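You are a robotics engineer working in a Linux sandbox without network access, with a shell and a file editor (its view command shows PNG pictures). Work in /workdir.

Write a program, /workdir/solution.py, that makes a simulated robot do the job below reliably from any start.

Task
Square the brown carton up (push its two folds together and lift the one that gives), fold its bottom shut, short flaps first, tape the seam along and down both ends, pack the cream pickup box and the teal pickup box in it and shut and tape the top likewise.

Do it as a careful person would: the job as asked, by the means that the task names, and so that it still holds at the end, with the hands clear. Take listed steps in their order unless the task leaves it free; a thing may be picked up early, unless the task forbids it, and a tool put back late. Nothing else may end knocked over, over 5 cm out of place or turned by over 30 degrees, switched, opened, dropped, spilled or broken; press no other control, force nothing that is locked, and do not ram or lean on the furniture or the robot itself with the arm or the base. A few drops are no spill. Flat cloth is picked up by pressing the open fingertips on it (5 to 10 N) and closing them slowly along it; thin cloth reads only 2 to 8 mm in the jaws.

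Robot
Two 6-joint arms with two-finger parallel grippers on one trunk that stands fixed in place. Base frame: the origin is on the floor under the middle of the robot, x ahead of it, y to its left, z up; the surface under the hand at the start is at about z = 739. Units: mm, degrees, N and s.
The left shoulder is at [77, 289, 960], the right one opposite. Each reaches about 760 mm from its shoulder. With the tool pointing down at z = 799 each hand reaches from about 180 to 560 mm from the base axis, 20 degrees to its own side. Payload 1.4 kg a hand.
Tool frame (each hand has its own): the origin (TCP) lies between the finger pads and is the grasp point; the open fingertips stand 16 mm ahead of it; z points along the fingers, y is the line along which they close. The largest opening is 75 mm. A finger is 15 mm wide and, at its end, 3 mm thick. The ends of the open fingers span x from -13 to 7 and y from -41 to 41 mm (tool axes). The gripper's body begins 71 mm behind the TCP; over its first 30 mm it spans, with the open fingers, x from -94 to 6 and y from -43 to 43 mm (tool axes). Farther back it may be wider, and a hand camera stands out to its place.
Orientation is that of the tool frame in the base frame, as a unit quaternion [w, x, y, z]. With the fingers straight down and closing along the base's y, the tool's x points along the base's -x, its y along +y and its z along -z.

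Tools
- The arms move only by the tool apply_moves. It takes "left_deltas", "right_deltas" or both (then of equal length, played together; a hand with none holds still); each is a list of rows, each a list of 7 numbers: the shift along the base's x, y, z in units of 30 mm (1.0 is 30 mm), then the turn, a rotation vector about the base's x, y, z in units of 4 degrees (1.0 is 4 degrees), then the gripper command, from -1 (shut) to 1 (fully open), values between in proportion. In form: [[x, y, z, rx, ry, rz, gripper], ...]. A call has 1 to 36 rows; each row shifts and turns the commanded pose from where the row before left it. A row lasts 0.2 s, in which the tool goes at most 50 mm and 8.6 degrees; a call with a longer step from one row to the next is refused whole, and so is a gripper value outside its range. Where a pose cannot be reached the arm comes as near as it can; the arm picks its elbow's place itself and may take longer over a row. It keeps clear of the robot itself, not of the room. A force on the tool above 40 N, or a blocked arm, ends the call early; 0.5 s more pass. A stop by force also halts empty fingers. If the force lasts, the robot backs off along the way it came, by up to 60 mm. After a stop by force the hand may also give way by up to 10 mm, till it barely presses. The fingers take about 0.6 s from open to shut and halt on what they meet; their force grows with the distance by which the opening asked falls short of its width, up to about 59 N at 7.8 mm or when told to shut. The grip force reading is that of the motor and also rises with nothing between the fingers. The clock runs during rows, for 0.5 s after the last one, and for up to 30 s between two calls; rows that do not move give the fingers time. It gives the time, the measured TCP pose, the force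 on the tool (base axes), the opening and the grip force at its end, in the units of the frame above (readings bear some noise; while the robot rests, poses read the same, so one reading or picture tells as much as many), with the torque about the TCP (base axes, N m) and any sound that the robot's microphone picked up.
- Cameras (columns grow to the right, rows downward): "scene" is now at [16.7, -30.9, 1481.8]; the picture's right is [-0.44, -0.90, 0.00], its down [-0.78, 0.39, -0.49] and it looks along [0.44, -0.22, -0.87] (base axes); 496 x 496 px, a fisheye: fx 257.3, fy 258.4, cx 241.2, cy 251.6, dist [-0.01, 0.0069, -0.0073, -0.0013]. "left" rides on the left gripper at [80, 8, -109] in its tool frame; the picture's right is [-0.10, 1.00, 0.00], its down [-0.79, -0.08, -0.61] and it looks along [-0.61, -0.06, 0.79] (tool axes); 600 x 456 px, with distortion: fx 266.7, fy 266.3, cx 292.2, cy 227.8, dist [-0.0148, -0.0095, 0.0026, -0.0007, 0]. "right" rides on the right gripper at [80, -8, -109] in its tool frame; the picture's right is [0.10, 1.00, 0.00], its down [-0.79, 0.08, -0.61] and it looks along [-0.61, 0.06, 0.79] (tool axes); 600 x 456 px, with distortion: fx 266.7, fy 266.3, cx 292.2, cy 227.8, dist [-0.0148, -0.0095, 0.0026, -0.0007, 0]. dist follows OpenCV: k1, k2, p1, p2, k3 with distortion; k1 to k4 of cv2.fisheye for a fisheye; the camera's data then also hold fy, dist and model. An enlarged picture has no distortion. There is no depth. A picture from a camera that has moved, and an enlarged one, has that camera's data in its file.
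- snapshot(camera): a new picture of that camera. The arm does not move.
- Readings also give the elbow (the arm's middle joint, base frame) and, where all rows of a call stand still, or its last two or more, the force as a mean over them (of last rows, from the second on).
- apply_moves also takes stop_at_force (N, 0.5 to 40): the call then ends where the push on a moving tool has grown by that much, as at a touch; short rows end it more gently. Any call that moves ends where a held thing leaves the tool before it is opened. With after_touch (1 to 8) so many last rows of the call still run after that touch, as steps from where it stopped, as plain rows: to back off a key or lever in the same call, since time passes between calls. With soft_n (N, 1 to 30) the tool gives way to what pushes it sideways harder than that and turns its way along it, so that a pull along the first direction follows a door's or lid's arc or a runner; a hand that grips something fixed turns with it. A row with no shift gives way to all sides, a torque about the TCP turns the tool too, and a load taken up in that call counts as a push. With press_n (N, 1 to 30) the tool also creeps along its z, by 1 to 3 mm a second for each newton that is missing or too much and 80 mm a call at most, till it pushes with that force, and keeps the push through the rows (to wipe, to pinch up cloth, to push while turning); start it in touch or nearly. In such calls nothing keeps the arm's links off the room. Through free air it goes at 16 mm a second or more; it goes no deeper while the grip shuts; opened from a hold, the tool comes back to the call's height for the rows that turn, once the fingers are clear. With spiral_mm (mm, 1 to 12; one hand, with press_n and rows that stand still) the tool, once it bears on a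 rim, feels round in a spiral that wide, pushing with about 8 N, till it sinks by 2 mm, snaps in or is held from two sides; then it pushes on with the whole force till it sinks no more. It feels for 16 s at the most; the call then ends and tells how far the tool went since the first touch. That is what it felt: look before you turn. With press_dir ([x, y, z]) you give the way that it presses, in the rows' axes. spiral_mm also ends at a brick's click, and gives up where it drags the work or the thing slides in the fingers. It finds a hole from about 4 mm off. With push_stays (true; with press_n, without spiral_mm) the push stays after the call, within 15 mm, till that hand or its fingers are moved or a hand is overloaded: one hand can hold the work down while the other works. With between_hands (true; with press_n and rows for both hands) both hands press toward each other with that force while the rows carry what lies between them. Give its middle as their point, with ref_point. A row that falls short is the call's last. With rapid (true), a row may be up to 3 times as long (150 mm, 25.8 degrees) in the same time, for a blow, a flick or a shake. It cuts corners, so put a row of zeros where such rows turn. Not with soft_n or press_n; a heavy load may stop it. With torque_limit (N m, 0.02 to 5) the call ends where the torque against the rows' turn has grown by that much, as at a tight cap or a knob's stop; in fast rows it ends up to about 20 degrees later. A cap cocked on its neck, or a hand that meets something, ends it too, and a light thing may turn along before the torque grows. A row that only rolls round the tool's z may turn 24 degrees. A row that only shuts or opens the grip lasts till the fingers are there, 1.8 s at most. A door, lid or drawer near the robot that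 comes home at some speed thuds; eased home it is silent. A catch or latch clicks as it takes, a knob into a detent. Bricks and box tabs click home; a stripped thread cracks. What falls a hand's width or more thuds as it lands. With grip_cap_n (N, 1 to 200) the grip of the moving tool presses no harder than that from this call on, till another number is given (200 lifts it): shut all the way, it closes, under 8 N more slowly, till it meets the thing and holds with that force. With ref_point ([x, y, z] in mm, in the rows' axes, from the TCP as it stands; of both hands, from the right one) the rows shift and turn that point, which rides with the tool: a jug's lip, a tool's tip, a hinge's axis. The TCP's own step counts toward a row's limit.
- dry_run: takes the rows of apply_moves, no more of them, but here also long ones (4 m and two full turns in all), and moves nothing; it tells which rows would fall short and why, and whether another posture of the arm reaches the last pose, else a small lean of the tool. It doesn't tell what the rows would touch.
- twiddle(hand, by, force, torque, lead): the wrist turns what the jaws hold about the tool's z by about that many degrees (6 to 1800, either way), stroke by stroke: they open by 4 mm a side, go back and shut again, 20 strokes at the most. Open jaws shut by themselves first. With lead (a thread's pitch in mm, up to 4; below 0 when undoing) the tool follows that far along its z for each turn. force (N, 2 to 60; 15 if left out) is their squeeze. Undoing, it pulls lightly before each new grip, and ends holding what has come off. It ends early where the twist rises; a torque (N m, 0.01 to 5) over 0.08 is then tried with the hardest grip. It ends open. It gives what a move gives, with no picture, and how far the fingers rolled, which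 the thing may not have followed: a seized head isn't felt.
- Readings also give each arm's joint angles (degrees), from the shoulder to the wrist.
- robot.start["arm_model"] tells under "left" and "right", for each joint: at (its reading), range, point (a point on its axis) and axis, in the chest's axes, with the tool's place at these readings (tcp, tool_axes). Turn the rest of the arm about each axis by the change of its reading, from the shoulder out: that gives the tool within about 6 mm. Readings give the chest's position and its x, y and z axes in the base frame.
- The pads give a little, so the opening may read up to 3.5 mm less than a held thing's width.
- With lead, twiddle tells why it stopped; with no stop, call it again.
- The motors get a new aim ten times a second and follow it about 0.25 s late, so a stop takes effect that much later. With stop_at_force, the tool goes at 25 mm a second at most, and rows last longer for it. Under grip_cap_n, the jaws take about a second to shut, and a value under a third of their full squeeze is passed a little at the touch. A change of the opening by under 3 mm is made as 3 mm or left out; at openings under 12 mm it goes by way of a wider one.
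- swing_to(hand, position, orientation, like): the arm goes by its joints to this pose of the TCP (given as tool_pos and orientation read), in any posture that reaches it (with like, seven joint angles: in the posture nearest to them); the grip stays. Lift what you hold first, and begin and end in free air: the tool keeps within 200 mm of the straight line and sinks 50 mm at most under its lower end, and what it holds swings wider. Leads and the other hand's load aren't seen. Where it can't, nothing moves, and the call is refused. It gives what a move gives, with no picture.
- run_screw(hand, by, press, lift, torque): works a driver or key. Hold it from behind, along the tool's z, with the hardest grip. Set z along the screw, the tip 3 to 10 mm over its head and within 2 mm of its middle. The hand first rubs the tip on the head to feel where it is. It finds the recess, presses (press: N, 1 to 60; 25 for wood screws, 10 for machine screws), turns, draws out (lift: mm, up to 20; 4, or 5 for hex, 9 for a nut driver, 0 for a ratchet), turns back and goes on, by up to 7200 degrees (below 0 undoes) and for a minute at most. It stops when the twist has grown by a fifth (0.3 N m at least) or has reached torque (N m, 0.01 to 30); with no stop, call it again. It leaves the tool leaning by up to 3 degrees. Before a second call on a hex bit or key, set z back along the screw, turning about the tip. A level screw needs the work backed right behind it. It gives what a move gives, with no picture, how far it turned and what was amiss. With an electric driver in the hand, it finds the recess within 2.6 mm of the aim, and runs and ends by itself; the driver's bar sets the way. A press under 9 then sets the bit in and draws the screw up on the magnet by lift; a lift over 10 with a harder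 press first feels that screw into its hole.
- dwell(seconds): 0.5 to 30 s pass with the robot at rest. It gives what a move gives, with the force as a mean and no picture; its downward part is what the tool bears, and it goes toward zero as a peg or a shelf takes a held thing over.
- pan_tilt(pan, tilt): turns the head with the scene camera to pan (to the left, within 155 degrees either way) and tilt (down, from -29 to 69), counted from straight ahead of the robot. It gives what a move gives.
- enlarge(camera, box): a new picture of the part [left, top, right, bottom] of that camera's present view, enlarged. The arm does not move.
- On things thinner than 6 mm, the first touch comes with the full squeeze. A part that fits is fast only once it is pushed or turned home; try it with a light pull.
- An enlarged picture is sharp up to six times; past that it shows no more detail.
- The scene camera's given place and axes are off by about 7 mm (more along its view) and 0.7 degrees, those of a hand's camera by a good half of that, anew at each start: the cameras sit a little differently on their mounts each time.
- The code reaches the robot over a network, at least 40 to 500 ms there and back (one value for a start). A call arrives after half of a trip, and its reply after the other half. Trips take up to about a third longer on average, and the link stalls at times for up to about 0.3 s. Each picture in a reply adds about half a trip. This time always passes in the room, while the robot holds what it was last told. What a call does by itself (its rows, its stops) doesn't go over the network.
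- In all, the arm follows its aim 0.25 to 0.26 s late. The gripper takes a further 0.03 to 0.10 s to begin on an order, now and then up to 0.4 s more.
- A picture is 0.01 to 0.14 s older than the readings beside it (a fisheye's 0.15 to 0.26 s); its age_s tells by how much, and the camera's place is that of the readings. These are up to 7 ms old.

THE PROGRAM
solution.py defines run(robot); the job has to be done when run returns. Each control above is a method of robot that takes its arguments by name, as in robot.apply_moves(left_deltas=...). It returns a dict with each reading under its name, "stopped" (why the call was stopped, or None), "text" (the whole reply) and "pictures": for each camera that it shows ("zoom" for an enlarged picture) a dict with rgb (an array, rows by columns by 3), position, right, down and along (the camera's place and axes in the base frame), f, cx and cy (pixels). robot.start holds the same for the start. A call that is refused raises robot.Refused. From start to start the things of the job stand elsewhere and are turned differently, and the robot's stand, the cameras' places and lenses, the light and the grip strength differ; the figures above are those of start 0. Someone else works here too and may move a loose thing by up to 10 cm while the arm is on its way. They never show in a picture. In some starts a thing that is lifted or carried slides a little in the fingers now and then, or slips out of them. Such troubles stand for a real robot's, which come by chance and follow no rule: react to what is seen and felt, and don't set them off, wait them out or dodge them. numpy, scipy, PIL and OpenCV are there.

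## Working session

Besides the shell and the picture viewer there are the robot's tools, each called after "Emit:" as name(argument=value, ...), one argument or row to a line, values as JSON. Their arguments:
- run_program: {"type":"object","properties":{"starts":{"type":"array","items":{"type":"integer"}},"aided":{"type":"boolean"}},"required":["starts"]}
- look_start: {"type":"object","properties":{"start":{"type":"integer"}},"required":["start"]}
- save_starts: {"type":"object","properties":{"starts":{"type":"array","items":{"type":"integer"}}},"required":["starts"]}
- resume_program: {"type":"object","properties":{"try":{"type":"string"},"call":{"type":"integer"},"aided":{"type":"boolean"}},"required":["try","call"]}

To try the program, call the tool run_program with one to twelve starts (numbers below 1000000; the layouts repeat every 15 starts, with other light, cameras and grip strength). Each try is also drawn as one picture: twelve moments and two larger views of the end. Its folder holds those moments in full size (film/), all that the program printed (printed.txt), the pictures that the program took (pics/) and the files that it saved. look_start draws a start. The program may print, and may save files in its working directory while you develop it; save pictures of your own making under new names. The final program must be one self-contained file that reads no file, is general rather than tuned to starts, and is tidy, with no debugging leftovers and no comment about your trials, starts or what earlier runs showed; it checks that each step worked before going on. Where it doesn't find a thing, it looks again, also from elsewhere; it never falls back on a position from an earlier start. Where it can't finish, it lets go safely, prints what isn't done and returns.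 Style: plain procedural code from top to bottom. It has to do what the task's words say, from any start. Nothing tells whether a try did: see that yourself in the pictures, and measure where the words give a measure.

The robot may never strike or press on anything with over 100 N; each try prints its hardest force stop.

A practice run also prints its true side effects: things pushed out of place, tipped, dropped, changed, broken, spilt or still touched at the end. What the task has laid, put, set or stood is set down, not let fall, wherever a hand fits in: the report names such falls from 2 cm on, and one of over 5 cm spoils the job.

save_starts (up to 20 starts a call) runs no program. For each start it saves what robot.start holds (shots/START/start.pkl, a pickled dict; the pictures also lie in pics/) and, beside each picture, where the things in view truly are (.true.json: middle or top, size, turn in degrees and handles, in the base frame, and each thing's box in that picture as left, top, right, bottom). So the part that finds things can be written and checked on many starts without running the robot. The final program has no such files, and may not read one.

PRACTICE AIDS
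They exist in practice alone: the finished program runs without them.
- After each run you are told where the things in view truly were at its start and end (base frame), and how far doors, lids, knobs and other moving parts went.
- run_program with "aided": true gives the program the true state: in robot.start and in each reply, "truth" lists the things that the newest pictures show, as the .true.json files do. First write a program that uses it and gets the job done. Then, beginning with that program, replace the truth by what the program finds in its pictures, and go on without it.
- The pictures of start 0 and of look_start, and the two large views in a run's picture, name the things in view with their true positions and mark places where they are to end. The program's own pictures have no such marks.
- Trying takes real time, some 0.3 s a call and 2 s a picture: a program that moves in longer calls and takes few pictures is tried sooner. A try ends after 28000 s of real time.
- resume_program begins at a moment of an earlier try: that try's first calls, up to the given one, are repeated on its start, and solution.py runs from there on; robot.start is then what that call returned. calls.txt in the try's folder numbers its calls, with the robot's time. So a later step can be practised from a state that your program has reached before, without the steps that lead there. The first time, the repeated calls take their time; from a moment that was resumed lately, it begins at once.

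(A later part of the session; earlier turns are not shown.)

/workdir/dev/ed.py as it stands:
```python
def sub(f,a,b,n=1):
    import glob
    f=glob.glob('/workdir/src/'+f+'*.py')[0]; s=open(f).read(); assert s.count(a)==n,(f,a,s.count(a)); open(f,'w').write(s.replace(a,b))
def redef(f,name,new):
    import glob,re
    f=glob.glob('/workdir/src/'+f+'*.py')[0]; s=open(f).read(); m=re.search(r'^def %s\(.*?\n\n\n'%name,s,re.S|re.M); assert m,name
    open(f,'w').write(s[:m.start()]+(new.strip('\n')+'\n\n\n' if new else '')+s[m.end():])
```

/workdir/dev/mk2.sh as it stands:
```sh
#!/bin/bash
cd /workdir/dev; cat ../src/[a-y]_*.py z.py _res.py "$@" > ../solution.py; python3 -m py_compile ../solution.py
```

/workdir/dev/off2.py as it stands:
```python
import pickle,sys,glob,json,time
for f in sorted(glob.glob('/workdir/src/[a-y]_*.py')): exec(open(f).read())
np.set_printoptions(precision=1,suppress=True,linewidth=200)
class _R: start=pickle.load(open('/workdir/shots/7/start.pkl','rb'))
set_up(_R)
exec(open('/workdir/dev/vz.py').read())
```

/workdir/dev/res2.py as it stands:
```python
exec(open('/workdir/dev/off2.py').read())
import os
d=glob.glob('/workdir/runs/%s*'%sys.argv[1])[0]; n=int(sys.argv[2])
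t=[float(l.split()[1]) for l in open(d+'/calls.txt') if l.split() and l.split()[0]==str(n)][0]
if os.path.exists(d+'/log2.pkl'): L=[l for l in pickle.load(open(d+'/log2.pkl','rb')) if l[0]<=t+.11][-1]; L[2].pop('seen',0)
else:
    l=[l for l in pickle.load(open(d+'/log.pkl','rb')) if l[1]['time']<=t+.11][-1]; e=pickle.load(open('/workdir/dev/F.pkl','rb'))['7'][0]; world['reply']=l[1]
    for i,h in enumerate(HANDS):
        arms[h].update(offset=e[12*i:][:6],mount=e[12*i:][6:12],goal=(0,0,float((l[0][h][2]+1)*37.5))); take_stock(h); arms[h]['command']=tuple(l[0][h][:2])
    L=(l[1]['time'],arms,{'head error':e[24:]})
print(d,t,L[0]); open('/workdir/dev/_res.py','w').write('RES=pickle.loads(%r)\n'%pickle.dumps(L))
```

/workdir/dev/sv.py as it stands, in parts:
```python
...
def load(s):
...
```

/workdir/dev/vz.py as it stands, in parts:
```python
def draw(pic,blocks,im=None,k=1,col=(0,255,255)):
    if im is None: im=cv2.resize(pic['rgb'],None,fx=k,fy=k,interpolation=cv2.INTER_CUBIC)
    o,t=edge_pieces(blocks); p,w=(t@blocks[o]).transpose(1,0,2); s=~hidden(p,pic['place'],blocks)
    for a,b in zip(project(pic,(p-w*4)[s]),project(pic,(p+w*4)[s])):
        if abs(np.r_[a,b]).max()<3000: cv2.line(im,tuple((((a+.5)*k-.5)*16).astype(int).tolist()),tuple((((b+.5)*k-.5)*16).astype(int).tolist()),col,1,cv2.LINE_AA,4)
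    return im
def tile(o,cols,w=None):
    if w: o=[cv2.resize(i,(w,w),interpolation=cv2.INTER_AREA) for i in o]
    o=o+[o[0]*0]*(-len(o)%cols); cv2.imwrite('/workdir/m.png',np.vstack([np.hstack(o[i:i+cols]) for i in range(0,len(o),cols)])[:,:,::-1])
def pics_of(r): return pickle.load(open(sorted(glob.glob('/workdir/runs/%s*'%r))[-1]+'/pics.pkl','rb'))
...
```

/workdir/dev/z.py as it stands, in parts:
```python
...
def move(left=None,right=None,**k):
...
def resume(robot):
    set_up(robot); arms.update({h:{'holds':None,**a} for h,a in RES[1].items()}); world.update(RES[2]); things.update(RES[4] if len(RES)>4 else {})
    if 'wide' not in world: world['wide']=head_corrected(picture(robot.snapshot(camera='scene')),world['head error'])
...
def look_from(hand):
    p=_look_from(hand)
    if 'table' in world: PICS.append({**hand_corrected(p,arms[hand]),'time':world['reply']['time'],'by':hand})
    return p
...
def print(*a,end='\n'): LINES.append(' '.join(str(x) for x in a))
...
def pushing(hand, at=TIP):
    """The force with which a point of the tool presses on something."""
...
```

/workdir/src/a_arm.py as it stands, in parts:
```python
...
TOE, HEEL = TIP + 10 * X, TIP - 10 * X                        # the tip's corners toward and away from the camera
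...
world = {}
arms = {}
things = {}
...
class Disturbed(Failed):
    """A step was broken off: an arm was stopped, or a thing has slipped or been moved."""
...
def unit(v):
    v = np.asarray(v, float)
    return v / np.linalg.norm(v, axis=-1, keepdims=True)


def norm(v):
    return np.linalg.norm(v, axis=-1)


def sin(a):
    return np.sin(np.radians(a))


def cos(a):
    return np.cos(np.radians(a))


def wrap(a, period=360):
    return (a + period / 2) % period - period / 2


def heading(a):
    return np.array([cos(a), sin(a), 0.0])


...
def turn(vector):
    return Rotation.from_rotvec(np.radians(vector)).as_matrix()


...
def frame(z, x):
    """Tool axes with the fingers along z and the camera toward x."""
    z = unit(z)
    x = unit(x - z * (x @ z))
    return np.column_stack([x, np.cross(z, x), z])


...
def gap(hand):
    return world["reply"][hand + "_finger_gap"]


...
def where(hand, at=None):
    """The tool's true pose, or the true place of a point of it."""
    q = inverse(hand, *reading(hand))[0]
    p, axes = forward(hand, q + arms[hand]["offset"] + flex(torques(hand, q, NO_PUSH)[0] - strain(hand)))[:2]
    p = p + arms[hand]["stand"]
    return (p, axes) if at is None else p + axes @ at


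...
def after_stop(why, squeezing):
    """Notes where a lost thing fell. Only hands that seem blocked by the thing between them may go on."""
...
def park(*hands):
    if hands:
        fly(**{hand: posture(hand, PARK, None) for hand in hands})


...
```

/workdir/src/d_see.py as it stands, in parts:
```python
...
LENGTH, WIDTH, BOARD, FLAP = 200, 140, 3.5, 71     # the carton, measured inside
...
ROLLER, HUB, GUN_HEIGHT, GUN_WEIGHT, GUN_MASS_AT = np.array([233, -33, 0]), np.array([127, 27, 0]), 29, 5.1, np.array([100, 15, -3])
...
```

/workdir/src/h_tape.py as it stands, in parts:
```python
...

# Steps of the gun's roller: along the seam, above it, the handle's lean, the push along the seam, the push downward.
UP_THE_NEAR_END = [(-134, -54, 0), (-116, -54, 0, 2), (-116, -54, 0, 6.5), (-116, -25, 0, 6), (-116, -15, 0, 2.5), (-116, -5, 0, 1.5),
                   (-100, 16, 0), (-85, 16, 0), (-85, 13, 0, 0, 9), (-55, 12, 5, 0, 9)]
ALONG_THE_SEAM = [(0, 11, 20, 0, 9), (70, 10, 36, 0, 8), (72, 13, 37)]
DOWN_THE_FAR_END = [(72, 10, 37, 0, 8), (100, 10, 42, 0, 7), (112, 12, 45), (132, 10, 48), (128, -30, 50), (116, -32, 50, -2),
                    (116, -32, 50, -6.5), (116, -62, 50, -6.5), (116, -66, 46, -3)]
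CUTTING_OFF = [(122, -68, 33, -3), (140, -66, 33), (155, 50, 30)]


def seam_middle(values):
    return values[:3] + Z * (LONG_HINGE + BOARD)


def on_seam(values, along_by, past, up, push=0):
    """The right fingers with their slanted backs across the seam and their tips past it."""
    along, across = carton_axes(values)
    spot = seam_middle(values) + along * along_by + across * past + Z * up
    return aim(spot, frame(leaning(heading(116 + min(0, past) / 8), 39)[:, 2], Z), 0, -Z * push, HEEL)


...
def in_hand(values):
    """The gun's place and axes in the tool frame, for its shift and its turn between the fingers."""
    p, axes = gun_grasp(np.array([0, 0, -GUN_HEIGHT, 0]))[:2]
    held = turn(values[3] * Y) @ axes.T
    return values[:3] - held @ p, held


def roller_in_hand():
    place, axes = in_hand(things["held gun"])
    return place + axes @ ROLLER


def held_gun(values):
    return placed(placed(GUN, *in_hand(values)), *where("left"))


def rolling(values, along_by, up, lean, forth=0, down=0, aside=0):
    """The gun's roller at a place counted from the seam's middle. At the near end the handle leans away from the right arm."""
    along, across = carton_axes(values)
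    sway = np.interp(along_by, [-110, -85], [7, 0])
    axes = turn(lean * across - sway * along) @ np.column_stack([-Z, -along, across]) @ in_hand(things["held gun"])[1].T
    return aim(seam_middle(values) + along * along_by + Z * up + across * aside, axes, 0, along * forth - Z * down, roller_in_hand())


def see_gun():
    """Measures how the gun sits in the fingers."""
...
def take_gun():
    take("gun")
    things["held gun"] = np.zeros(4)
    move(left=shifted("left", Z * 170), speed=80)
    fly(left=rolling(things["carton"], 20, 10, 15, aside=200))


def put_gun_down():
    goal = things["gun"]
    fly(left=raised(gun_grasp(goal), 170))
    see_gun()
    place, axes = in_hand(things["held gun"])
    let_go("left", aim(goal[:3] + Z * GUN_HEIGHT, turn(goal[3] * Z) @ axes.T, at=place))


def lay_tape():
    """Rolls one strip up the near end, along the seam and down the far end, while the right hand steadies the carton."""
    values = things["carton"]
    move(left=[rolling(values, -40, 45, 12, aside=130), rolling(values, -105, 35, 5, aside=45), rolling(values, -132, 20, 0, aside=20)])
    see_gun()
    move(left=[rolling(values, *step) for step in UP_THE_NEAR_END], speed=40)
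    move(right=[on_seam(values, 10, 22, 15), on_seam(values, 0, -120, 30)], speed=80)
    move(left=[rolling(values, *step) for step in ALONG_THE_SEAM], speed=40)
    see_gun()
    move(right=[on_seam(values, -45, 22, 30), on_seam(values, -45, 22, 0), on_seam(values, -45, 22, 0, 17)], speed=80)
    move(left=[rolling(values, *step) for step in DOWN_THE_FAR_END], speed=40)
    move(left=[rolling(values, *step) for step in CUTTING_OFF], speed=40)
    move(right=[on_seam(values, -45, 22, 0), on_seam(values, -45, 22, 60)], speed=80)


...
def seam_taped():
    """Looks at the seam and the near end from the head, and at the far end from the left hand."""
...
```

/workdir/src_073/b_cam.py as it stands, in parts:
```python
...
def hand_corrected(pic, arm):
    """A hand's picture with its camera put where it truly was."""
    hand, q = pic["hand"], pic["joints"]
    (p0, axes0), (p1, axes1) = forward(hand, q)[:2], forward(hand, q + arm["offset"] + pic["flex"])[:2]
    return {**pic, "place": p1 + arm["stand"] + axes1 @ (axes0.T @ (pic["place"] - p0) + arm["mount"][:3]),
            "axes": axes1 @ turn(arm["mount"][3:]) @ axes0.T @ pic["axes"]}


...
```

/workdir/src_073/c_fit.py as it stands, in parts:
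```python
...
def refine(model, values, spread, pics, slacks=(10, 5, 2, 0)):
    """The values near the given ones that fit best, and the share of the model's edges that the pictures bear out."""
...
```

```bash
cd /workdir/dev; python3 dg.py 073_start0 | cut -c1-600; cat > e.py <<'E'
from ed import *
sub('h','''# Steps of the gun's roller: along the seam, above it, the handle's lean, the push along the seam, the push downward.
UP_THE_NEAR_END = [(-134, -54, 0), (-116, -54, 0, 2), (-116, -54, 0, 6.5), (-116, -25, 0, 6), (-116, -15, 0, 2.5), (-116, -5, 0, 1.5),
                   (-100, 16, 0), (-85, 16, 0), (-85, 13, 0, 0, 9), (-55, 12, 5, 0, 9)]
ALONG_THE_SEAM = [(0, 11, 20, 0, 9), (70, 10, 36, 0, 8), (72, 13, 37)]
DOWN_THE_FAR_END = [(72, 10, 37, 0, 8), (100, 10, 42, 0, 7), (112, 12, 45), (132, 10, 48), (128, -30, 50), (116, -32, 50, -2),
                    (116, -32, 50, -6.5), (116, -62, 50, -6.5), (116, -66, 46, -3)]
CUTTING_OFF = [(122, -68, 33, -3), (140, -66, 33), (155, 50, 30)]
''','''# Stretches of the gun's roller. A step is: along the seam, above it, the handle's lean, the push along the seam, the push downward.
UP_THE_NEAR_END = [(-134, -56, 0), (-115, -56, 0, 2), (-115, -56, 0, 7.5)], [(-115, -40, 0, 8)], [(-115, -22, 0, 8)]
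ONTO_THE_SEAM = [(-115, -15, 0, 2.5), (-116, -5, 0, 1), (-110, 24, 0), (-83, 24, 0)], [(-83, 12, 0, 0, 9), (-55, 11, 5, 0, 9)]
ALONG_THE_SEAM = [(0, 11, 20, 0, 9)], [(60, 10, 34, 0, 8)], [(62, 14, 35)]
OFF_THE_SEAM = [(62, 10, 35, 0, 8), (80, 10, 39, 0, 8)], [(95, 10, 42, 0, 7), (104, 12, 45), (128, 10, 48)]
DOWN_THE_FAR_END = [(126, -30, 50), (114, -32, 50, -2), (114, -32, 50, -6.5)], [(114, -64, 50, -6.5)]
CUTTING_OFF = [(114, -68, 46, -3), (120, -70, 33, -3)], [(140, -66, 33), (155, 50, 30)]
''')
redef('h','lay_tape','''
def roll(stretches, steer):
    """Takes the roller along stretches, shifted by `steer`, which grows by how far the pressed roller strays.

    Returns how often tape was heard to come off the roll.
    """
    rips = 0
    for steps in stretches:
        path = [rolling(things["carton"], *step) for step in steps]
        move(left=[(p + steer, *rest) for p, *rest in path], speed=40)
        p, axes, _, push = path[-1]
        if norm(push[:3]) > 5:
            miss, pressed = p + axes @ roller_in_hand() - where("left", roller_in_hand()), unit(push[:3])
            steer += 0.7 * np.clip(miss - pressed * (miss @ pressed), -12, 12) * [1, 1, 0]
        rips += str(world["reply"].get("heard")).count("rip")
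    return rips


def roll_on_wall(stretches, steer):
    """Rolls over an end wall, and again if no tape was heard to come off."""
    along_by, up, lean, _ = stretches[-1][-1]
    if not roll(stretches, steer):
        roll([[(1.12 * along_by, up, lean)], *stretches], steer - heading(things["carton"][3]) * along_by / 8)


def lay_tape():
    """Rolls one strip up the near end, along the seam and down the far end, while the right hand steadies the carton."""
    values, steer = things["carton"], np.zeros(3)
    move(left=[rolling(values, -40, 45, 12, aside=130), rolling(values, -105, 35, 5, aside=45), rolling(values, -132, 20, 0, aside=20)])
    see_gun()
    roll_on_wall(UP_THE_NEAR_END, steer)
    roll(ONTO_THE_SEAM[:1], steer)
    if (where("left", roller_in_hand()) - values[:3]) @ heading(values[3]) < -LENGTH / 2 + 4:
        roll([[(-110, 36, 0), (-78, 36, 0)]], steer)
    roll(ONTO_THE_SEAM[1:], steer)
    move(right=[on_seam(values, 10, 22, 15), on_seam(values, 0, -120, 30)], speed=80)
    roll(ALONG_THE_SEAM, steer)
    see_gun()
    move(right=[on_seam(values, -45, 22, 30), on_seam(values, -45, 22, 0), on_seam(values, -45, 22, 0, 17)], speed=80)
    roll(OFF_THE_SEAM, steer)
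    roll_on_wall(DOWN_THE_FAR_END, steer)
    roll(CUTTING_OFF, steer)
    move(right=[on_seam(values, -45, 22, 0), on_seam(values, -45, 22, 60)], speed=80)
''')
E
python3 e.py
cat >> z.py <<'E'
_roll=roll
def roll(stretches,steer):
    n=0
    for s in stretches:
        n+=_roll([s],steer); v=things['carton']; A=turn(v[3]*Z); m=seam_middle(v)
        print('R',s[-1],((where('left',roller_in_hand())-m)@A).round(),'F',(pushing('left',roller_in_hand())@A).round(1),'steer',(steer@A).round(),'holder',((where('right',HEEL)-m)@A).round())
    return n
E
cat > f15.py <<'E'
def main(robot):
    resume(robot); lay_tape(); park('right'); put_gun_down(); print(seam_taped())
E
grep -n "roll" ../src/i_pack.py | head -3; awk '$2>505 && $2<525' ../runs/074_start9/calls.txt | tr '\n' ';';  awk '$2>630 && $2<646' ../runs/074_start9/calls.txt | tr '\n' ';'
```

```text
073_start0 make_room@46 shift_thing:gun@46 shift_thing:cream@107 slide_carton@131 part@160 ob@194 up@234 fold_short_flaps@261 Stopped, because the short flaps would not stay folded. Not done: shut give_up@377
31:def packing(values, box, side, roll, aside, up=0):
32:    """The held box in or over one side of the carton, rolled so that the hand leans away from that side's wall.
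38:    height = (box[6] - 3) * cos(roll) + box[5] / 2 * sin(roll) + up
268 507.0 s apply_moves;269 507.1 s snapshot;270 509.4 s apply_moves;271 510.8 s apply_moves;272 513.2 s apply_moves;273 516.1 s apply_moves;274 519.9 s apply_moves;275 522.7 s apply_moves;276 522.8 s snapshot;277 523.0 s enlarge;319 631.2 s apply_moves;320 632.6 s apply_moves;321 635.1 s apply_moves;322 637.9 s apply_moves;323 642.5 s apply_moves;324 645.1 s apply_moves;325 645.2 s snapshot;326 645.4 s enlarge;
```

```bash
cd /workdir/dev; sed -i 's/\broll(/run_roller(/g' ../src/h_tape.py; sed -i 's/^_roll=roll/_roll=run_roller/; s/^def roll(/def run_roller(/' z.py; grep -n "run_roller" ../src/h_tape.py | wc -l; python3 res2.py 074_start9 274; ./mk2.sh f15.py
```

```text
9
/workdir/runs/074_start9 519.9 519.9
```

Emit:
resume_program(
  try="074_start9",
  call=274,
)

```text
start 9: the program ran to its end; ended at 613 s after 42 calls; force stops 0; side effects: none; picture: runs/078_start9/film.png
truly, at the start (base frame, mm): cream pickup box middle [405.0, -231.0, 753.0], turned -155.0 degrees; brown carton inside top [458.0, 157.0, 810.0], turned -93.0 degrees; teal pickup box middle [553.0, -161.0, 753.0], turned -46.0 degrees; brown carton left bottom flap middle [422.0, 189.0, 744.0], turned to 0.0 degrees (shut 90.0, open 0.0); brown carton front bottom flap middle [416.0, 159.0, 738.0], turned to 0.0 degrees (shut 90.0, open 0.0); brown carton back bottom flap middle [409.0, 20.0, 747.0], turned to 0.0 degrees (shut 90.0, open 0.0); brown carton left wall middle [499.0, 185.0, 744.0], turned to 2.0 degrees (shut 90.0, open 0.0); brown carton right bottom flap middle [411.0, -11.0, 741.0], turned to -0.0 degrees (shut 90.0, open 0.0); brown carton back wall middle [490.0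, 15.0, 747.0], turned to 178.0 degrees (shut 90.0, open 0.0); red tape gun middle [449.0, 382.0, 765.0], turned -9.0 degrees; brown carton right wall middle [489.0, -15.0, 741.0], turned to 2.0 degrees (shut 90.0, open 0.0); brown carton left top flap middle [576.0, 181.0, 744.0], turned to 0.0 degrees (shut 90.0, open 0.0); brown carton front top flap middle [579.0, 151.0, 738.0], turned to 0.0 degrees (shut 90.0, open 0.0); green jack plug middle [581.0, -492.0, 778.0], turned -89.0 degrees; brown carton back top flap middle [571.0, 11.0, 747.0], turned to 0.0 degrees (shut 90.0, open 0.0); yellow jack plug middle [583.0, -552.0, 778.0], turned -89.0 degrees
truly, at the end (base frame, mm): brown carton middle [549.0, 309.0, 738.0], turned -128.0 degrees; cream pickup box middle [419.0, -336.0, 753.0], turned -175.0 degrees; brown carton inside top [518.0, 334.0, 810.0], turned -128.0 degrees; teal pickup box middle [568.0, -292.0, 753.0], turned -46.0 degrees; brown carton back bottom flap middle [513.0, 337.0, 846.0], turned to 90.3 degrees (shut 90.0, open 0.0); brown carton back wall middle [549.0, 309.0, 882.0], turned to 90.2 degrees (shut 90.0, open 0.0); brown carton right bottom flap middle [477.0, 282.0, 810.0], turned to 94.0 degrees (shut 90.0, open 0.0); brown carton right wall middle [486.0, 229.0, 810.0], turned to 89.8 degrees (shut 90.0, open 0.0); red tape gun middle [316.0, 421.0, 765.0], turned 71.0 degrees; brown carton left bottom flap middle [559.0, 385.0, 810.0], turned to 94.2 degrees (shut 90.0, open 0.0); brown carton front bottom flap middle [513.0, 337.0, 774.0], turned to 90.5 degrees (shut 90.0, open 0.0); brown carton back top flap middle [613.0, 259.0, 882.0], turned to 0.3 degrees (shut 90.0, open 0.0); brown carton left wall middle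 [612.0, 389.0, 810.0], turned to 89.8 degrees (shut 90.0, open 0.0); brown carton right top flap middle [547.0, 181.0, 810.0], turned to -0.0 degrees (shut 90.0, open 0.0); green jack plug middle [581.0, -492.0, 778.0], turned -89.0 degrees; yellow jack plug middle [583.0, -552.0, 778.0], turned -89.0 degrees
truly, parts that move: brown carton left bottom flap turns from 90 (shut) to 0 (open) degrees: 0 at the start, 0 to 169 on the way, 94.2 at the end; brown carton front bottom flap turns from 90 (shut) to 0 (open) degrees: 0 at the start, 0 to 90.8 on the way, 90.5 at the end; brown carton back bottom flap turns from 90 (shut) to 0 (open) degrees: 0 at the start, -1.5 to 90.7 on the way, 90.3 at the end; brown carton left wall turns from 90 (shut) to 0 (open) degrees: 2 at the start, 2 to 135 on the way, 89.8 at the end; brown carton right bottom flap turns from 90 (shut) to 0 (open) degrees: -0 at the start, -0 to 168.7 on the way, 94 at the end; brown carton back wall turns from 90 (shut) to 0 (open) degrees: 178 at the start, 45 to 178 on the way, 90.2 at the end; brown carton right wall turns from 90 (shut) to 0 (open) degrees: 2 at the start, 2 to 135 on the way, 89.8 at the end; brown carton left top flap turns from 90 (shut) to 0 (open) degrees: 0 at the start, 0 to 2.8 on the way, 1.4 at the end
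FAILED the carton was lost from sight
```

```bash
cd /workdir/dev; cat ../runs/078_start9/lines.txt | cut -c1-170
```

```text
> t522 see_gun 
gun [ 2.9  2.1 -2.7 -3. ]
R (-115, -56, 0, 7.5) [-113.   -2.  -58.] F [6.8 3.8 2.9] steer [-0.  1.  0.] holder [ 7. 30. -5.]
  !! t530 heard: rip
R (-115, -40, 0, 8) [-108.    3.  -45.] F [6.9 4.2 3.4] steer [ 0. -1.  0.] holder [11. 28. -5.]
R (-115, -22, 0, 8) [-108.    4.  -30.] F [6.8 4.3 3.8] steer [ 0. -4.  0.] holder [12. 28. -5.]
R (-83, 24, 0) [-88.  -6.  17.] F [0.  4.6 3.9] steer [ 0. -4.  0.] holder [11. 28. -5.]
  !! t536 heard: rip, snap
R (-55, 11, 5, 0, 9) [-110.   67.  -58.] F [3.2 4.4 6.3] steer [  3. -15.   0.] holder [11. 28. -5.]
R (0, 11, 20, 0, 9) [-16.  32. -45.] F [0.7 1.6 1. ] steer [  6. -27.   0.] holder [  -2. -116.   29.]
R (60, 10, 34, 0, 8) [ 76.  -8. -37.] F [ 0.1  0.  -0.5] steer [ -2. -23.   0.] holder [  -2. -116.   29.]
R (62, 14, 35) [ 55. -16.   3.] F [ 0.1 -0.5  0.7] steer [ -2. -23.   0.] holder [  -2. -116.   29.]
> t548 see_gun 
gun [ 1.8 -1.3  2.5  0.2]
R (80, 10, 39, 0, 8) [ 78. -13. -31.] F [ 1.  -0.1 -1.3] steer [ -0. -14.   0.] holder [-87. -15. -80.]
R (128, 10, 48) [124. -10.   8.] F [ 0.6 -1.7  1.8] steer [ -0. -14.   0.] holder [-87. -15. -80.]
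  !! t562 heard: rip, snap
R (114, -32, 50, -6.5) [34.  8. -2.] F [ 2.2 -3.5  3.6] steer [ -0. -20.   0.] holder [-87. -15. -80.]
R (114, -64, 50, -6.5) [ 35.   3. -32.] F [ 2.1 -3.9  3.5] steer [ -0. -22.   0.] holder [-87. -15. -80.]
R (120, -70, 33, -3) [ 69. -12. -67.] F [ 0.2 -0.   0.2] steer [ -0. -22.   0.] holder [-87. -15. -80.]
R (155, 50, 30) [152. -18.  47.] F [-0.2  0.1 -0.4] steer [ -0. -22.   0.] holder [-87. -15. -80.]
> t577 put_gun_down 
  !! t581 heard: rip, snap
> t581 see_gun 
gun [ 2.5 -0.5  1.2  0.7]
> t590 seam_taped 
t590 #6 standing_ 287 182 853 1 89 93 95 95 95 3 2 -1 2 0.14 
t590 #8 standing_ 545 274 853 51 86 92 92 93 74 2 1 -2 2 0.22 
t590 #9 standing_ 544 274 853 51 86 93 91 93 72 1 3 3 1 0.23 
t602 #11 standing_ 545 274 853 51 87 92 91 93 73 2 3 3 1 0.23 
t608 #13 standing_ 545 275 853 51 86 93 91 93 73 1 2 3 1 0.23 
FAILED the carton was lost from sight
```

```bash
cd /workdir/dev; awk '$2>519 && $2<540' ../runs/078_start9/calls.txt | tr '\n' ';'; cat gt.py; cat vz.py; cat > q8.py <<'E'
exec(open('/workdir/dev/off2.py').read())
o=[]
for r,idx in (('078_start9',(0,1)),('077_start7',(0,1))):
    P=pics_of(r); L=pickle.load(open('/workdir/runs/%s/log2.pkl'%r,'rb'))
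    t,a,w,rp,th=[l for l in L if l[0]<=P[1]['time']+.3][-1]; arms.update(a); world.update(w); world['reply']=rp; things.update(th); print(t,th['held gun'])
    for i in idx:
        im=P[i]['rgb'].copy(); draw(P[i],held_gun(th['held gun']),im); o.append(im)
tile(o,2,700)
E
python3 q8.py
```

```text
274 519.9 s apply_moves;275 522.5 s apply_moves;276 522.7 s snapshot;277 522.9 s enlarge;278 528.2 s apply_moves;279 529.5 s apply_moves;280 530.7 s apply_moves;281 533.9 s apply_moves;282 536.4 s apply_moves;exec(open('/workdir/dev/off2.py').read())
d=sorted(glob.glob('/workdir/runs/%s*'%sys.argv[1]))[-1]; P=pickle.load(open(d+'/pics.pkl','rb'))
for i in map(int,sys.argv[2:]):
    T=P[i]['truth']; g=T['red tape gun']; C=T['brown carton']; s=heading(C['yaw']+180); v=np.cross(Z,s); c=np.array(C['centre'])-v*71.7+Z*49+s*1.6
    R=P[i]['hands']['left'][1]@frame(np.array([sin(15),0,-cos(15)]),X).T; H=np.array(g['handles'][0]); a=R@[93.2,17.4,0]; b=g['centre']-H
    R=turn(np.degrees(np.cross(unit(a),unit(b))))@R; B=np.array([s,v,Z])
    print(i,'roller',B@(H+R@[233,-33,0]-c),'blade',B@(H+R@[222,-7.5,0]-c),'axis',B@R[:,2]*57)
def draw(pic,blocks,im=None,k=1,col=(0,255,255)):
    if im is None: im=cv2.resize(pic['rgb'],None,fx=k,fy=k,interpolation=cv2.INTER_CUBIC)
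    o,t=edge_pieces(blocks); p,w=(t@blocks[o]).transpose(1,0,2); s=~hidden(p,pic['place'],blocks)
    for a,b in zip(project(pic,(p-w*4)[s]),project(pic,(p+w*4)[s])):
        if abs(np.r_[a,b]).max()<3000: cv2.line(im,tuple((((a+.5)*k-.5)*16).astype(int).tolist()),tuple((((b+.5)*k-.5)*16).astype(int).tolist()),col,1,cv2.LINE_AA,4)
    return im
def tile(o,cols,w=None):
    if w: o=[cv2.resize(i,(w,w),interpolation=cv2.INTER_AREA) for i in o]
    o=o+[o[0]*0]*(-len(o)%cols); cv2.imwrite('/workdir/m.png',np.vstack([np.hstack(o[i:i+cols]) for i in range(0,len(o),cols)])[:,:,::-1])
def pics_of(r): return pickle.load(open(sorted(glob.glob('/workdir/runs/%s*'%r))[-1]+'/pics.pkl','rb'))
def pushing(hand, at=TIP):
    """The force with which a point of the tool presses on something."""
    q = inverse(hand, *reading(hand))[0]
    p, axes, points, pins = forward(hand, q)
    trust = GIVE / STICTION
    levers = np.cross(pins, p + axes @ at - points) / 1000
    return np.linalg.lstsq(levers * trust[:, None], (strain(hand) - torques(hand, q, NO_PUSH)[1]) * trust, rcond=None)[0]


522.5 [ 2.9  2.1 -2.7 -3. ]
762.3 [2.1 3.  2.4 3.6]
```

View /workdir/m.png

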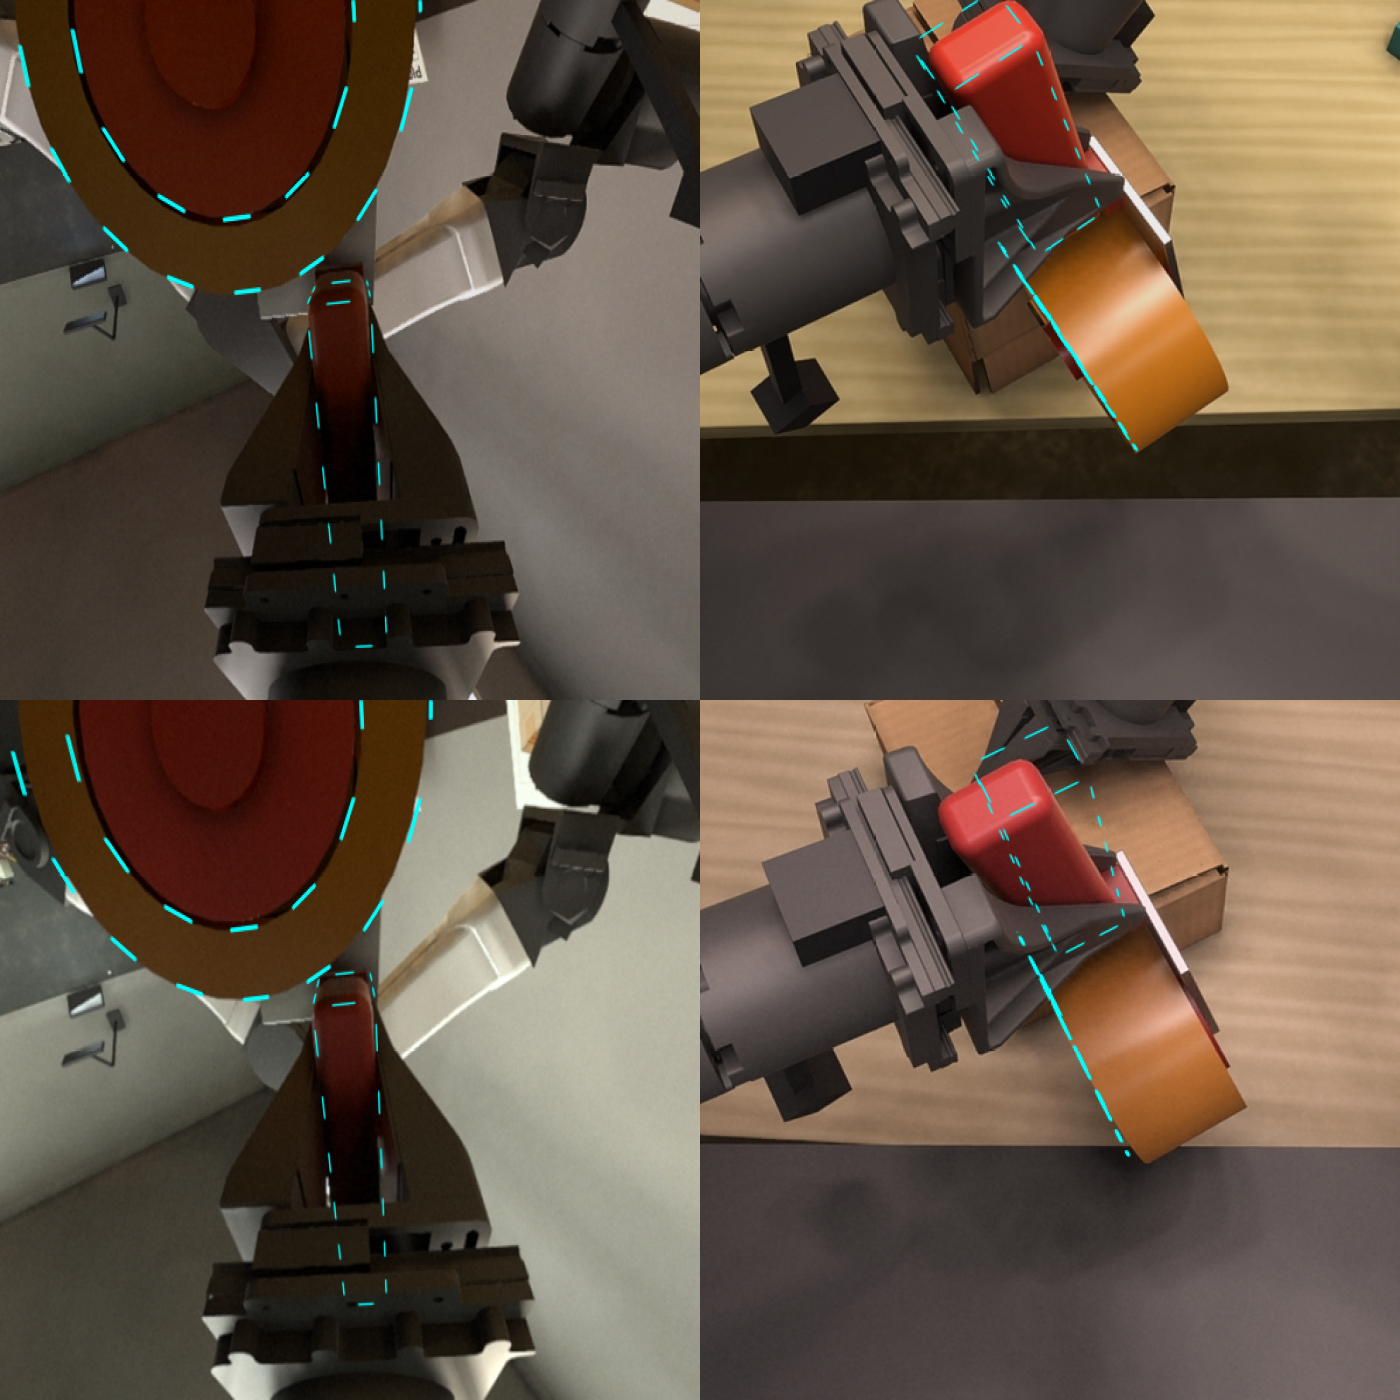

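```bash
cd /workdir/dev; cat > q8.py <<'E'
exec(open('/workdir/dev/off2.py').read())
for r in sys.argv[1:]:
    P=pics_of(r); L=pickle.load(open('/workdir/runs/%s/log2.pkl'%r,'rb')); k=0
    for i,p in enumerate(P):
        if p['by']!='see_gun': continue
        k+=1
        if k%3==0: continue
        t,a,w,rp,th=[l for l in L if l[0]<=p['time']+.3][-1]; arms.update(a); world.update(w); world['reply']=rp; things.update(th)
        T=p['truth']
        if 'red tape gun' not in T or 'brown carton' not in T: print(r,t,'no truth'); continue
        g=T['red tape gun']; C=T['brown carton']; s=heading(wrap(C['yaw']-30,180)+30); v=np.cross(Z,s)
        W=[np.array(T[n]['centre']) for n in('left wall','right wall') if n in T]
        if not W: continue
        V=things['carton']; c=np.mean([x-s*101.75*np.sign((x-V[:3])@s) for x in W],0)+Z*49
        R=where('left')[1]@frame(np.array([sin(15),0,-cos(15)]),X).T; H=np.array(g['handles'][0]); a=R@[93.2,17.4,0]; b=g['centre']-H
        R=turn(np.degrees(np.cross(unit(a),unit(b))))@R; tr=np.array([s,v,Z])@(H+R@[233,-33,0]-c)
        out=[]
        for val in (np.zeros(4),th['held gun'],refine(held_gun,np.zeros(4),[6,2,5,4],[P[i-1]])[0],refine(held_gun,np.zeros(4),[6,2,4,0],[P[i-1]])[0]):
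            things['held gun']=val; out+=[(tr-(where('left',roller_in_hand())-seam_middle(V))@turn(V[3]*Z)).round().astype(int)]+([val] if len(out)>1 else [])
        print(r[4:],int(t),k%3,*out)
E
python3 q8.py 073_start1 074_start5 074_start7 074_start8 074_start9 074_start4
```

```text
start1 408 1 [ 2 -4  8] [2 5 2] [ 1 -8  7] [-1.2  1.  -0.   1.3] [ 1 -6  6] [-1.1  1.3 -2.   0. ]
start1 430 2 [  2 -10   3] [ 1 -6  1] [  1 -14   2] [ 0.1  0.  -0.7  1. ] [  1 -12   2] [ 0.3  0.1 -2.4  0. ]
start1 827 1 [ 2 -1  4] [1 5 2] [ 0 -7  6] [1.3 1.4 0.1 1.8] [ 0 -3  5] [ 1.1  1.5 -2.3  0. ]
start1 849 2 [ 2 -1  1] [3 1 0] [ 3 -5  1] [ 1.5 -0.6  0.2  1.2] [ 3 -3  1] [ 1.4 -0.5 -1.4  0. ]
start5 506 1 [-1  0 -3] [-4 -6  1] [-2 -2  0] [2.5 0.8 1.4 1. ] [-2  0 -1] [2.3 0.8 0.3 0. ]
start5 528 2 [-2 -4 -1] [ 0 -5  1] [ 0 -5  1] [ 2.6 -0.8  1.5  0.6] [ 0 -4  0] [ 2.4 -0.8  1.   0. ]
start5 903 1 [ 1 -6 -4] [-2 -6  1] [ 0  0 -2] [ 2.7  0.9  2.6 -1.2] [ 0 -2 -1] [2.8 0.9 4.1 0. ]
start5 925 2 [-3 -8 -6] [ 1 -1 -3] [ 1 -3 -2] [ 4.  -0.4  2.4 -1.2] [ 1 -5 -2] [ 4.  -0.7  4.1  0. ]
start7 376 1 [-4 -3  0] [-7  0  1] [-6 -5  3] [2.3 2.5 1.6 1. ] [-6 -3  2] [2.  2.5 0.6 0. ]
start7 398 2 [-7 -6  2] [-6 -4  4] [-6 -9  5] [2.9 0.7 2.1 1.2] [-6 -6  5] [2.6 0.7 0.7 0. ]
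start7 762 1 [-3 -6  3] [ -6 -16   6] [-5 -6  3] [0.3 2.2 0.9 0.4] [-5 -6  3] [0.1 2.2 0.4 0. ]
start7 783 2 [ 0 -5  3] [ 0 -3  4] [ 0 -4  4] [0.7 0.8 0.7 0. ] [ 0 -4  4] [0.7 0.9 0.7 0. ]
start7 864 1 [-4 -2  1] [ -6 -11   5] [-6 -7  3] [1.6 2.  1.3 1.7] [-6 -3  2] [ 1.3  2.  -0.7  0. ]
start7 886 2 [ 0 -1  2] [0 0 3] [ 0 -5  4] [1.8 0.6 2.5 1.7] [ 0 -1  4] [1.3 0.6 0.4 0. ]
start8 589 1 [-2 -3 -1] [-3 -3  2] [-3 -6  3] [3.  0.3 1.9 1.1] [-3 -3  2] [2.7 0.2 0.6 0. ]
start8 612 2 [-2 -4 -5] [ 1 -6 -2] [ 1 -6 -2] [ 3.9 -0.7  2.3  0.9] [ 0 -4 -2] [ 4.  -0.3  0.8  0. ]
start8 1006 1 [-2 -3  4] [-2 -5  3] [-2 -6  4] [-1.  -0.1  2.2  1.8] [-2 -3  2] [-1.4  0.   0.   0. ]
start8 1029 2 [ 1 -3  3] [2 0 2] [ 3 -6  3] [-0.2 -1.4  2.6  1.8] [ 2 -2  2] [-0.7 -1.3  0.8  0. ]
start9 522 1 [-1 -1  0] [-3  5  1] [-2 -1  3] [2.5 1.4 2.8 0.6] [-2  0  3] [2.4 1.4 2.1 0. ]
start9 544 2 [-33 139   1] [-30 141   3] [-30 139   3] [ 2.8 -0.8  2.9  0.5] [-31 140   3] [ 2.9 -0.4  1.9  0. ]
start9 645 1 [-1 -1  2] [-3  0  4] [-2 -1  3] [0.8 1.3 2.  0.6] [-2  0  2] [0.6 1.3 1.5 0. ]
start9 667 2 [-33 158   2] [-31 159   4] [-32 158   3] [ 1.4 -0.7  2.   0.3] [-32 159   3] [ 1.4 -0.7  1.7  0. ]
start9 766 1 [-3  1  1] [-5  4  3] [-4 -1  3] [0.5 1.4 5.3 2.2] [-4  4  2] [-0.   1.5  2.7  0. ]
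start9 788 2 [-3 -5  2] [-1 -4  3] [-1 -9  3] [ 1.2 -1.1  5.5  2.7] [-1 -2  3] [ 0.4 -0.9  2.6  0. ]
start9 1279 1 [-1  0  3] [-3 -3  3] [-2 -5  3] [-1.   1.3  4.3  3. ] [-3  1  2] [-1.4  1.5  0.5  0. ]
start9 1301 2 [ 0 -2  2] [ 0 -3  2] [ 1 -7  2] [-0.2 -0.6  4.4  2.9] [ 0 -1  2] [-0.7 -0.5  0.7  0. ]
start4 462 1 [-5 -2 -3] [-7  0 -2] [-4  5 -5] [-1.9 -0.5  3.4 -0.9] [-4  3 -4] [-1.9 -0.5  4.6  0. ]
start4 484 2 [-2 -7  3] [-2 -2  4] [-1 -2  2] [-1.7 -0.9  5.9  0.3] [-1 -1  2] [-1.8 -1.   5.8  0. ]
```

```bash
cd /workdir/dev; cat > e.py <<'E'
from ed import *
sub('h','''ONTO_THE_SEAM = [(-115, -15, 0, 2.5), (-116, -5, 0, 1), (-110, 24, 0), (-83, 24, 0)], [(-83, 12, 0, 0, 9), (-55, 11, 5, 0, 9)]
''','''OVER_THE_EDGE = [(-115, -15, 0, 2.5), (-116, -5, 0, 1), (-110, 24, 0), (-76, 22, 0)], [(-76, 12, 0, 0, 3)]
ONTO_THE_SEAM = [(-74, 12, 0, 0, 9)], [(-55, 11, 5, 0, 9)]
''')
redef('h','see_gun','''
def see_gun(spread=(6, 2, 0, 4)):
    """Measures how the gun sits in the fingers; once it is lifted, it can slide along its handle and turn."""
    if gap("left") < 12:
        after_stop("(left hand) found that the gun has left the tool", False)
    pics = [hand_corrected(look_from("left"), arms["left"])]
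    starts = [things["held gun"] + [creep, 0, 0, 0] for creep in (0, 15, 30)]
    things["held gun"], _ = max((refine(held_gun, start, spread, pics) for start in starts), key=lambda fit: fit[1])
    place, axes = in_hand(things["held gun"])
    arms["left"]["load"] = GUN_WEIGHT, place + axes @ GUN_MASS_AT
''')
sub('h','''    things["held gun"] = np.zeros(4)
''','''    things["held gun"] = np.zeros(4)
    see_gun((4, 2, 4, 0))
''')
redef('h','run_roller','''
def run_roller(stretches, steer):
    """Takes the roller along stretches, shifted by `steer`, which grows by how far the pressed roller strays.

    Returns how often tape was heard to come off the roll.
    """
    rips = 0
    for steps in stretches:
        path = [rolling(things["carton"], *step) for step in steps]
        move(left=[(p + steer, *rest) for p, *rest in path], speed=40)
        p, axes, _, push = path[-1]
        miss = p + axes @ roller_in_hand() - where("left", roller_in_hand())
        if norm(miss) > 28:
            raise Disturbed("the roller has run off its way")
        if norm(push[:3]) > 5:
            steer += 0.7 * np.clip(miss - unit(push[:3]) * (miss @ unit(push[:3])), -12, 12) * [1, 1, 0]
        rips += str(world["reply"].get("heard")).count("rip")
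    return rips
''')
sub('h','''    run_roller(ONTO_THE_SEAM[:1], steer)
    if (where("left", roller_in_hand()) - values[:3]) @ heading(values[3]) < -LENGTH / 2 + 4:
        run_roller([[(-110, 36, 0), (-78, 36, 0)]], steer)
    run_roller(ONTO_THE_SEAM[1:], steer)
''','''    values[:3] += along * max(0, (where("left", roller_in_hand()) - values[:3]) @ along + 113)
    run_roller(OVER_THE_EDGE + ONTO_THE_SEAM, steer)
''')
sub('h','''    values, steer = things["carton"], np.zeros(3)
''','''    values, along, steer = things["carton"], heading(things["carton"][3]), np.zeros(3)
''')
sub('h','''CUTTING_OFF = [(114, -68, 46, -3), (120, -70, 33, -3)], [(140, -66, 33), (155, 50, 30)]''','''CUTTING_OFF = [(114, -68, 46, -3), (120, -70, 33, -3), (140, -66, 33), (155, 50, 30)]''')
sub('h','''    run_roller(CUTTING_OFF, steer)
''','''    move(left=[rolling(values, *step) for step in CUTTING_OFF], speed=40)
''')
E
python3 e.py
cat > f15.py <<'E'
def main(robot):
    resume(robot); take_gun(); lay_tape(); park('right'); put_gun_down(); print(seam_taped())
E
grep -n "take_gun" ../runs/074_start9/lines.txt | head -1; awk '$2>495 && $2<508' ../runs/074_start9/calls.txt | tr '\n' ';'
```

```text
62:> t500 take_gun 
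264 496.4 s apply_moves;265 500.3 s apply_moves;266 500.4 s enlarge;267 501.9 s enlarge;268 507.0 s apply_moves;269 507.1 s snapshot;
```

```bash
cd /workdir/dev; python3 res2.py 074_start9 267; ./mk2.sh f15.py; cat sv.py t2.py | head -40; grep -n "lying_gun" ../runs/074_start6/lines.txt | head -5
```

```text
/workdir/runs/074_start9 501.9 500.3
exec(open('off2.py').read())
def look(at,radius):
    w=W['wide']; d=np.array(at,float)-w['place']; f=248*norm(d)/radius; R=frame(d,-Y)
    G=sheet(w['place']+R@[-248,-248,f],R[:,0],R[:,1],496,496); im=sample(w['rgb'],project(w,G))
    for p in V[:2]:
        u=project(p,G); m=((u>1)&(u<494)).all(2); im[m]=sample(p['rgb'],u)[m]
    return dict(rgb=im,place=w['place'],axes=R,focal=np.array([f,f]),middle=np.array([248,248]),model=None,arms=[])
def load(s):
    global V,A,W,TR
    V,A,W,TR,t0=pickle.load(open(sorted(glob.glob('/workdir/runs/*_start%d/cal.pkl'%s))[-1],'rb'))[:5]; world.update(W); things.clear(); arms.update(A)
    if 'arms' not in V[0]:
        global where,gap
        w0,g0=where,gap; gap=lambda h:0
        for i,p in enumerate(V):
            if i<2: p['arms']=[]; continue
            def where(h):
                q=V[i//2*2+HANDS.index(h)]; a,b=forward(h,q['joints']+A[h]['offset']+q['flex'])[:2]; return a+A[h]['stand'],b
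            p['arms']=arm_blocks()
        where,gap=w0,g0
exec(open('sv.py').read())
o=[]
def shift_gun(g): print('gun',things['gun'],g); things['gun']=g
def shift_thing(n,m,h,gr,g,*a): print(n,things[n][:4],g[:4],[round(margin(h,[raised(gr(v),k) for k in(0,85)])) for v in (things[n],g)]); things[n]=g
park=lambda *a:0
_b=bare_table
def bare_table(p,own):
    m=_b(p,own); im=p['rgb'].copy(); im[~m]=im[~m]//2+[0,0,120]; o.append((p,im)); return m
R=[]
for s in map(int,sys.argv[1:]):
    load(s); survey(V); print(s,world['table']*[1000,1000,1],world['middle']); o.clear(); make_room()
    for p,im in o:
        for n,m in (('gun',lying_gun),*zip(BOXES,[pickup_box]*2)): draw(p,m(things[n]),im)
        R.append(im)
tile(R,4,330)
3:t49 #8 lying_gun 557 481 739 150 0.45 
6:t94 #10 lying_gun 557 482 739 150 0.46 
9:t98 #11 lying_gun 556 481 739 149 0.45 
12:t101 #12 lying_gun 556 481 739 149 0.46 
15:t104 #13 lying_gun 554 474 739 146 0.45 
```

Emit:
resume_program(
  try="074_start9",
  call=267,
)

```text
start 9: the program ran to its end; ended at 598 s after 42 calls; force stops 0; side effects: none; picture: runs/079_start9/film.png
truly, at the start (base frame, mm): cream pickup box middle [405.0, -231.0, 753.0], turned -155.0 degrees; brown carton inside top [458.0, 157.0, 810.0], turned -93.0 degrees; teal pickup box middle [553.0, -161.0, 753.0], turned -46.0 degrees; brown carton left bottom flap middle [422.0, 189.0, 744.0], turned to 0.0 degrees (shut 90.0, open 0.0); brown carton front bottom flap middle [416.0, 159.0, 738.0], turned to 0.0 degrees (shut 90.0, open 0.0); brown carton back bottom flap middle [409.0, 20.0, 747.0], turned to 0.0 degrees (shut 90.0, open 0.0); brown carton left wall middle [499.0, 185.0, 744.0], turned to 2.0 degrees (shut 90.0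, open 0.0); brown carton right bottom flap middle [411.0, -11.0, 741.0], turned to -0.0 degrees (shut 90.0, open 0.0); brown carton back wall middle [490.0, 15.0, 747.0], turned to 178.0 degrees (shut 90.0, open 0.0); red tape gun middle [449.0, 382.0, 765.0], turned -9.0 degrees; brown carton right wall middle [489.0, -15.0, 741.0], turned to 2.0 degrees (shut 90.0, open 0.0); brown carton left top flap middle [576.0, 181.0, 744.0], turned to 0.0 degrees (shut 90.0, open 0.0); brown carton front top flap middle [579.0, 151.0, 738.0], turned to 0.0 degrees (shut 90.0, open 0.0); green jack plug middle [581.0, -492.0, 778.0], turned -89.0 degrees; brown carton back top flap middle [571.0, 11.0, 747.0], turned to 0.0 degrees (shut 90.0, open 0.0); yellow jack plug middle [583.0, -552.0, 778.0], turned -89.0 degrees
truly, at the end (base frame, mm): brown carton middle [348.0, 130.0, 853.0], turned -149.0 degrees; cream pickup box middle [419.0, -336.0, 753.0], turned -175.0 degrees; brown carton inside top [385.0, 69.0, 892.0], turned -149.0 degrees; teal pickup box middle [568.0, -292.0, 753.0], turned -46.0 degrees; red tape gun middle [311.0, 427.0, 765.0], turned 68.0 degrees; brown carton front bottom flap middle [366.0, 100.0, 898.0], turned to 90.7 degrees (shut 90.0, open 0.0); brown carton left bottom flap middle [441.0, 103.0, 891.0], turned to 95.9 degrees (shut 90.0, open 0.0); brown carton left wall middle [472.0, 121.0, 853.0], turned to 89.8 degrees (shut 90.0, open 0.0); green jack plug middle [581.0, -492.0, 778.0], turned -89.0 degrees; brown carton front top flap middle [348.0, 130.0, 772.0], turned to 1.3 degrees (shut 90.0, open 0.0); brown carton back bottom flap middle [403.0, 38.0, 898.0], turned to 90.6 degrees (shut 90.0, open 0.0); brown carton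 right bottom flap middle [328.0, 34.0, 891.0], turned to 95.5 degrees (shut 90.0, open 0.0); brown carton left top flap middle [472.0, 121.0, 775.0], turned to 0.0 degrees (shut 90.0, open 0.0); yellow jack plug middle [583.0, -552.0, 778.0], turned -89.0 degrees; brown carton right wall middle [297.0, 16.0, 853.0], turned to 89.8 degrees (shut 90.0, open 0.0); brown carton back wall middle [422.0, 7.0, 853.0], turned to 90.2 degrees (shut 90.0, open 0.0)
truly, parts that move: brown carton left bottom flap turns from 90 (shut) to 0 (open) degrees: 0 at the start, 0 to 169 on the way, 95.9 at the end; brown carton front bottom flap turns from 90 (shut) to 0 (open) degrees: 0 at the start, 0 to 90.7 on the way, 90.7 at the end; brown carton back bottom flap turns from 90 (shut) to 0 (open) degrees: 0 at the start, -1.5 to 90.6 on the way, 90.6 at the end; brown carton left wall turns from 90 (shut) to 0 (open) degrees: 2 at the start, 2 to 135 on the way, 89.8 at the end; brown carton right bottom flap turns from 90 (shut) to 0 (open) degrees: -0 at the start, -0 to 168.7 on the way, 95.5 at the end; brown carton back wall turns from 90 (shut) to 0 (open) degrees: 178 at the start, 45 to 178 on the way, 90.2 at the end; brown carton right wall turns from 90 (shut) to 0 (open) degrees: 2 at the start, 2 to 135 on the way, 89.8 at the end; brown carton left top flap turns from 90 (shut) to 0 (open) degrees: 0 at the start, 0 to 0 on the way, 0 at the end
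[]
```

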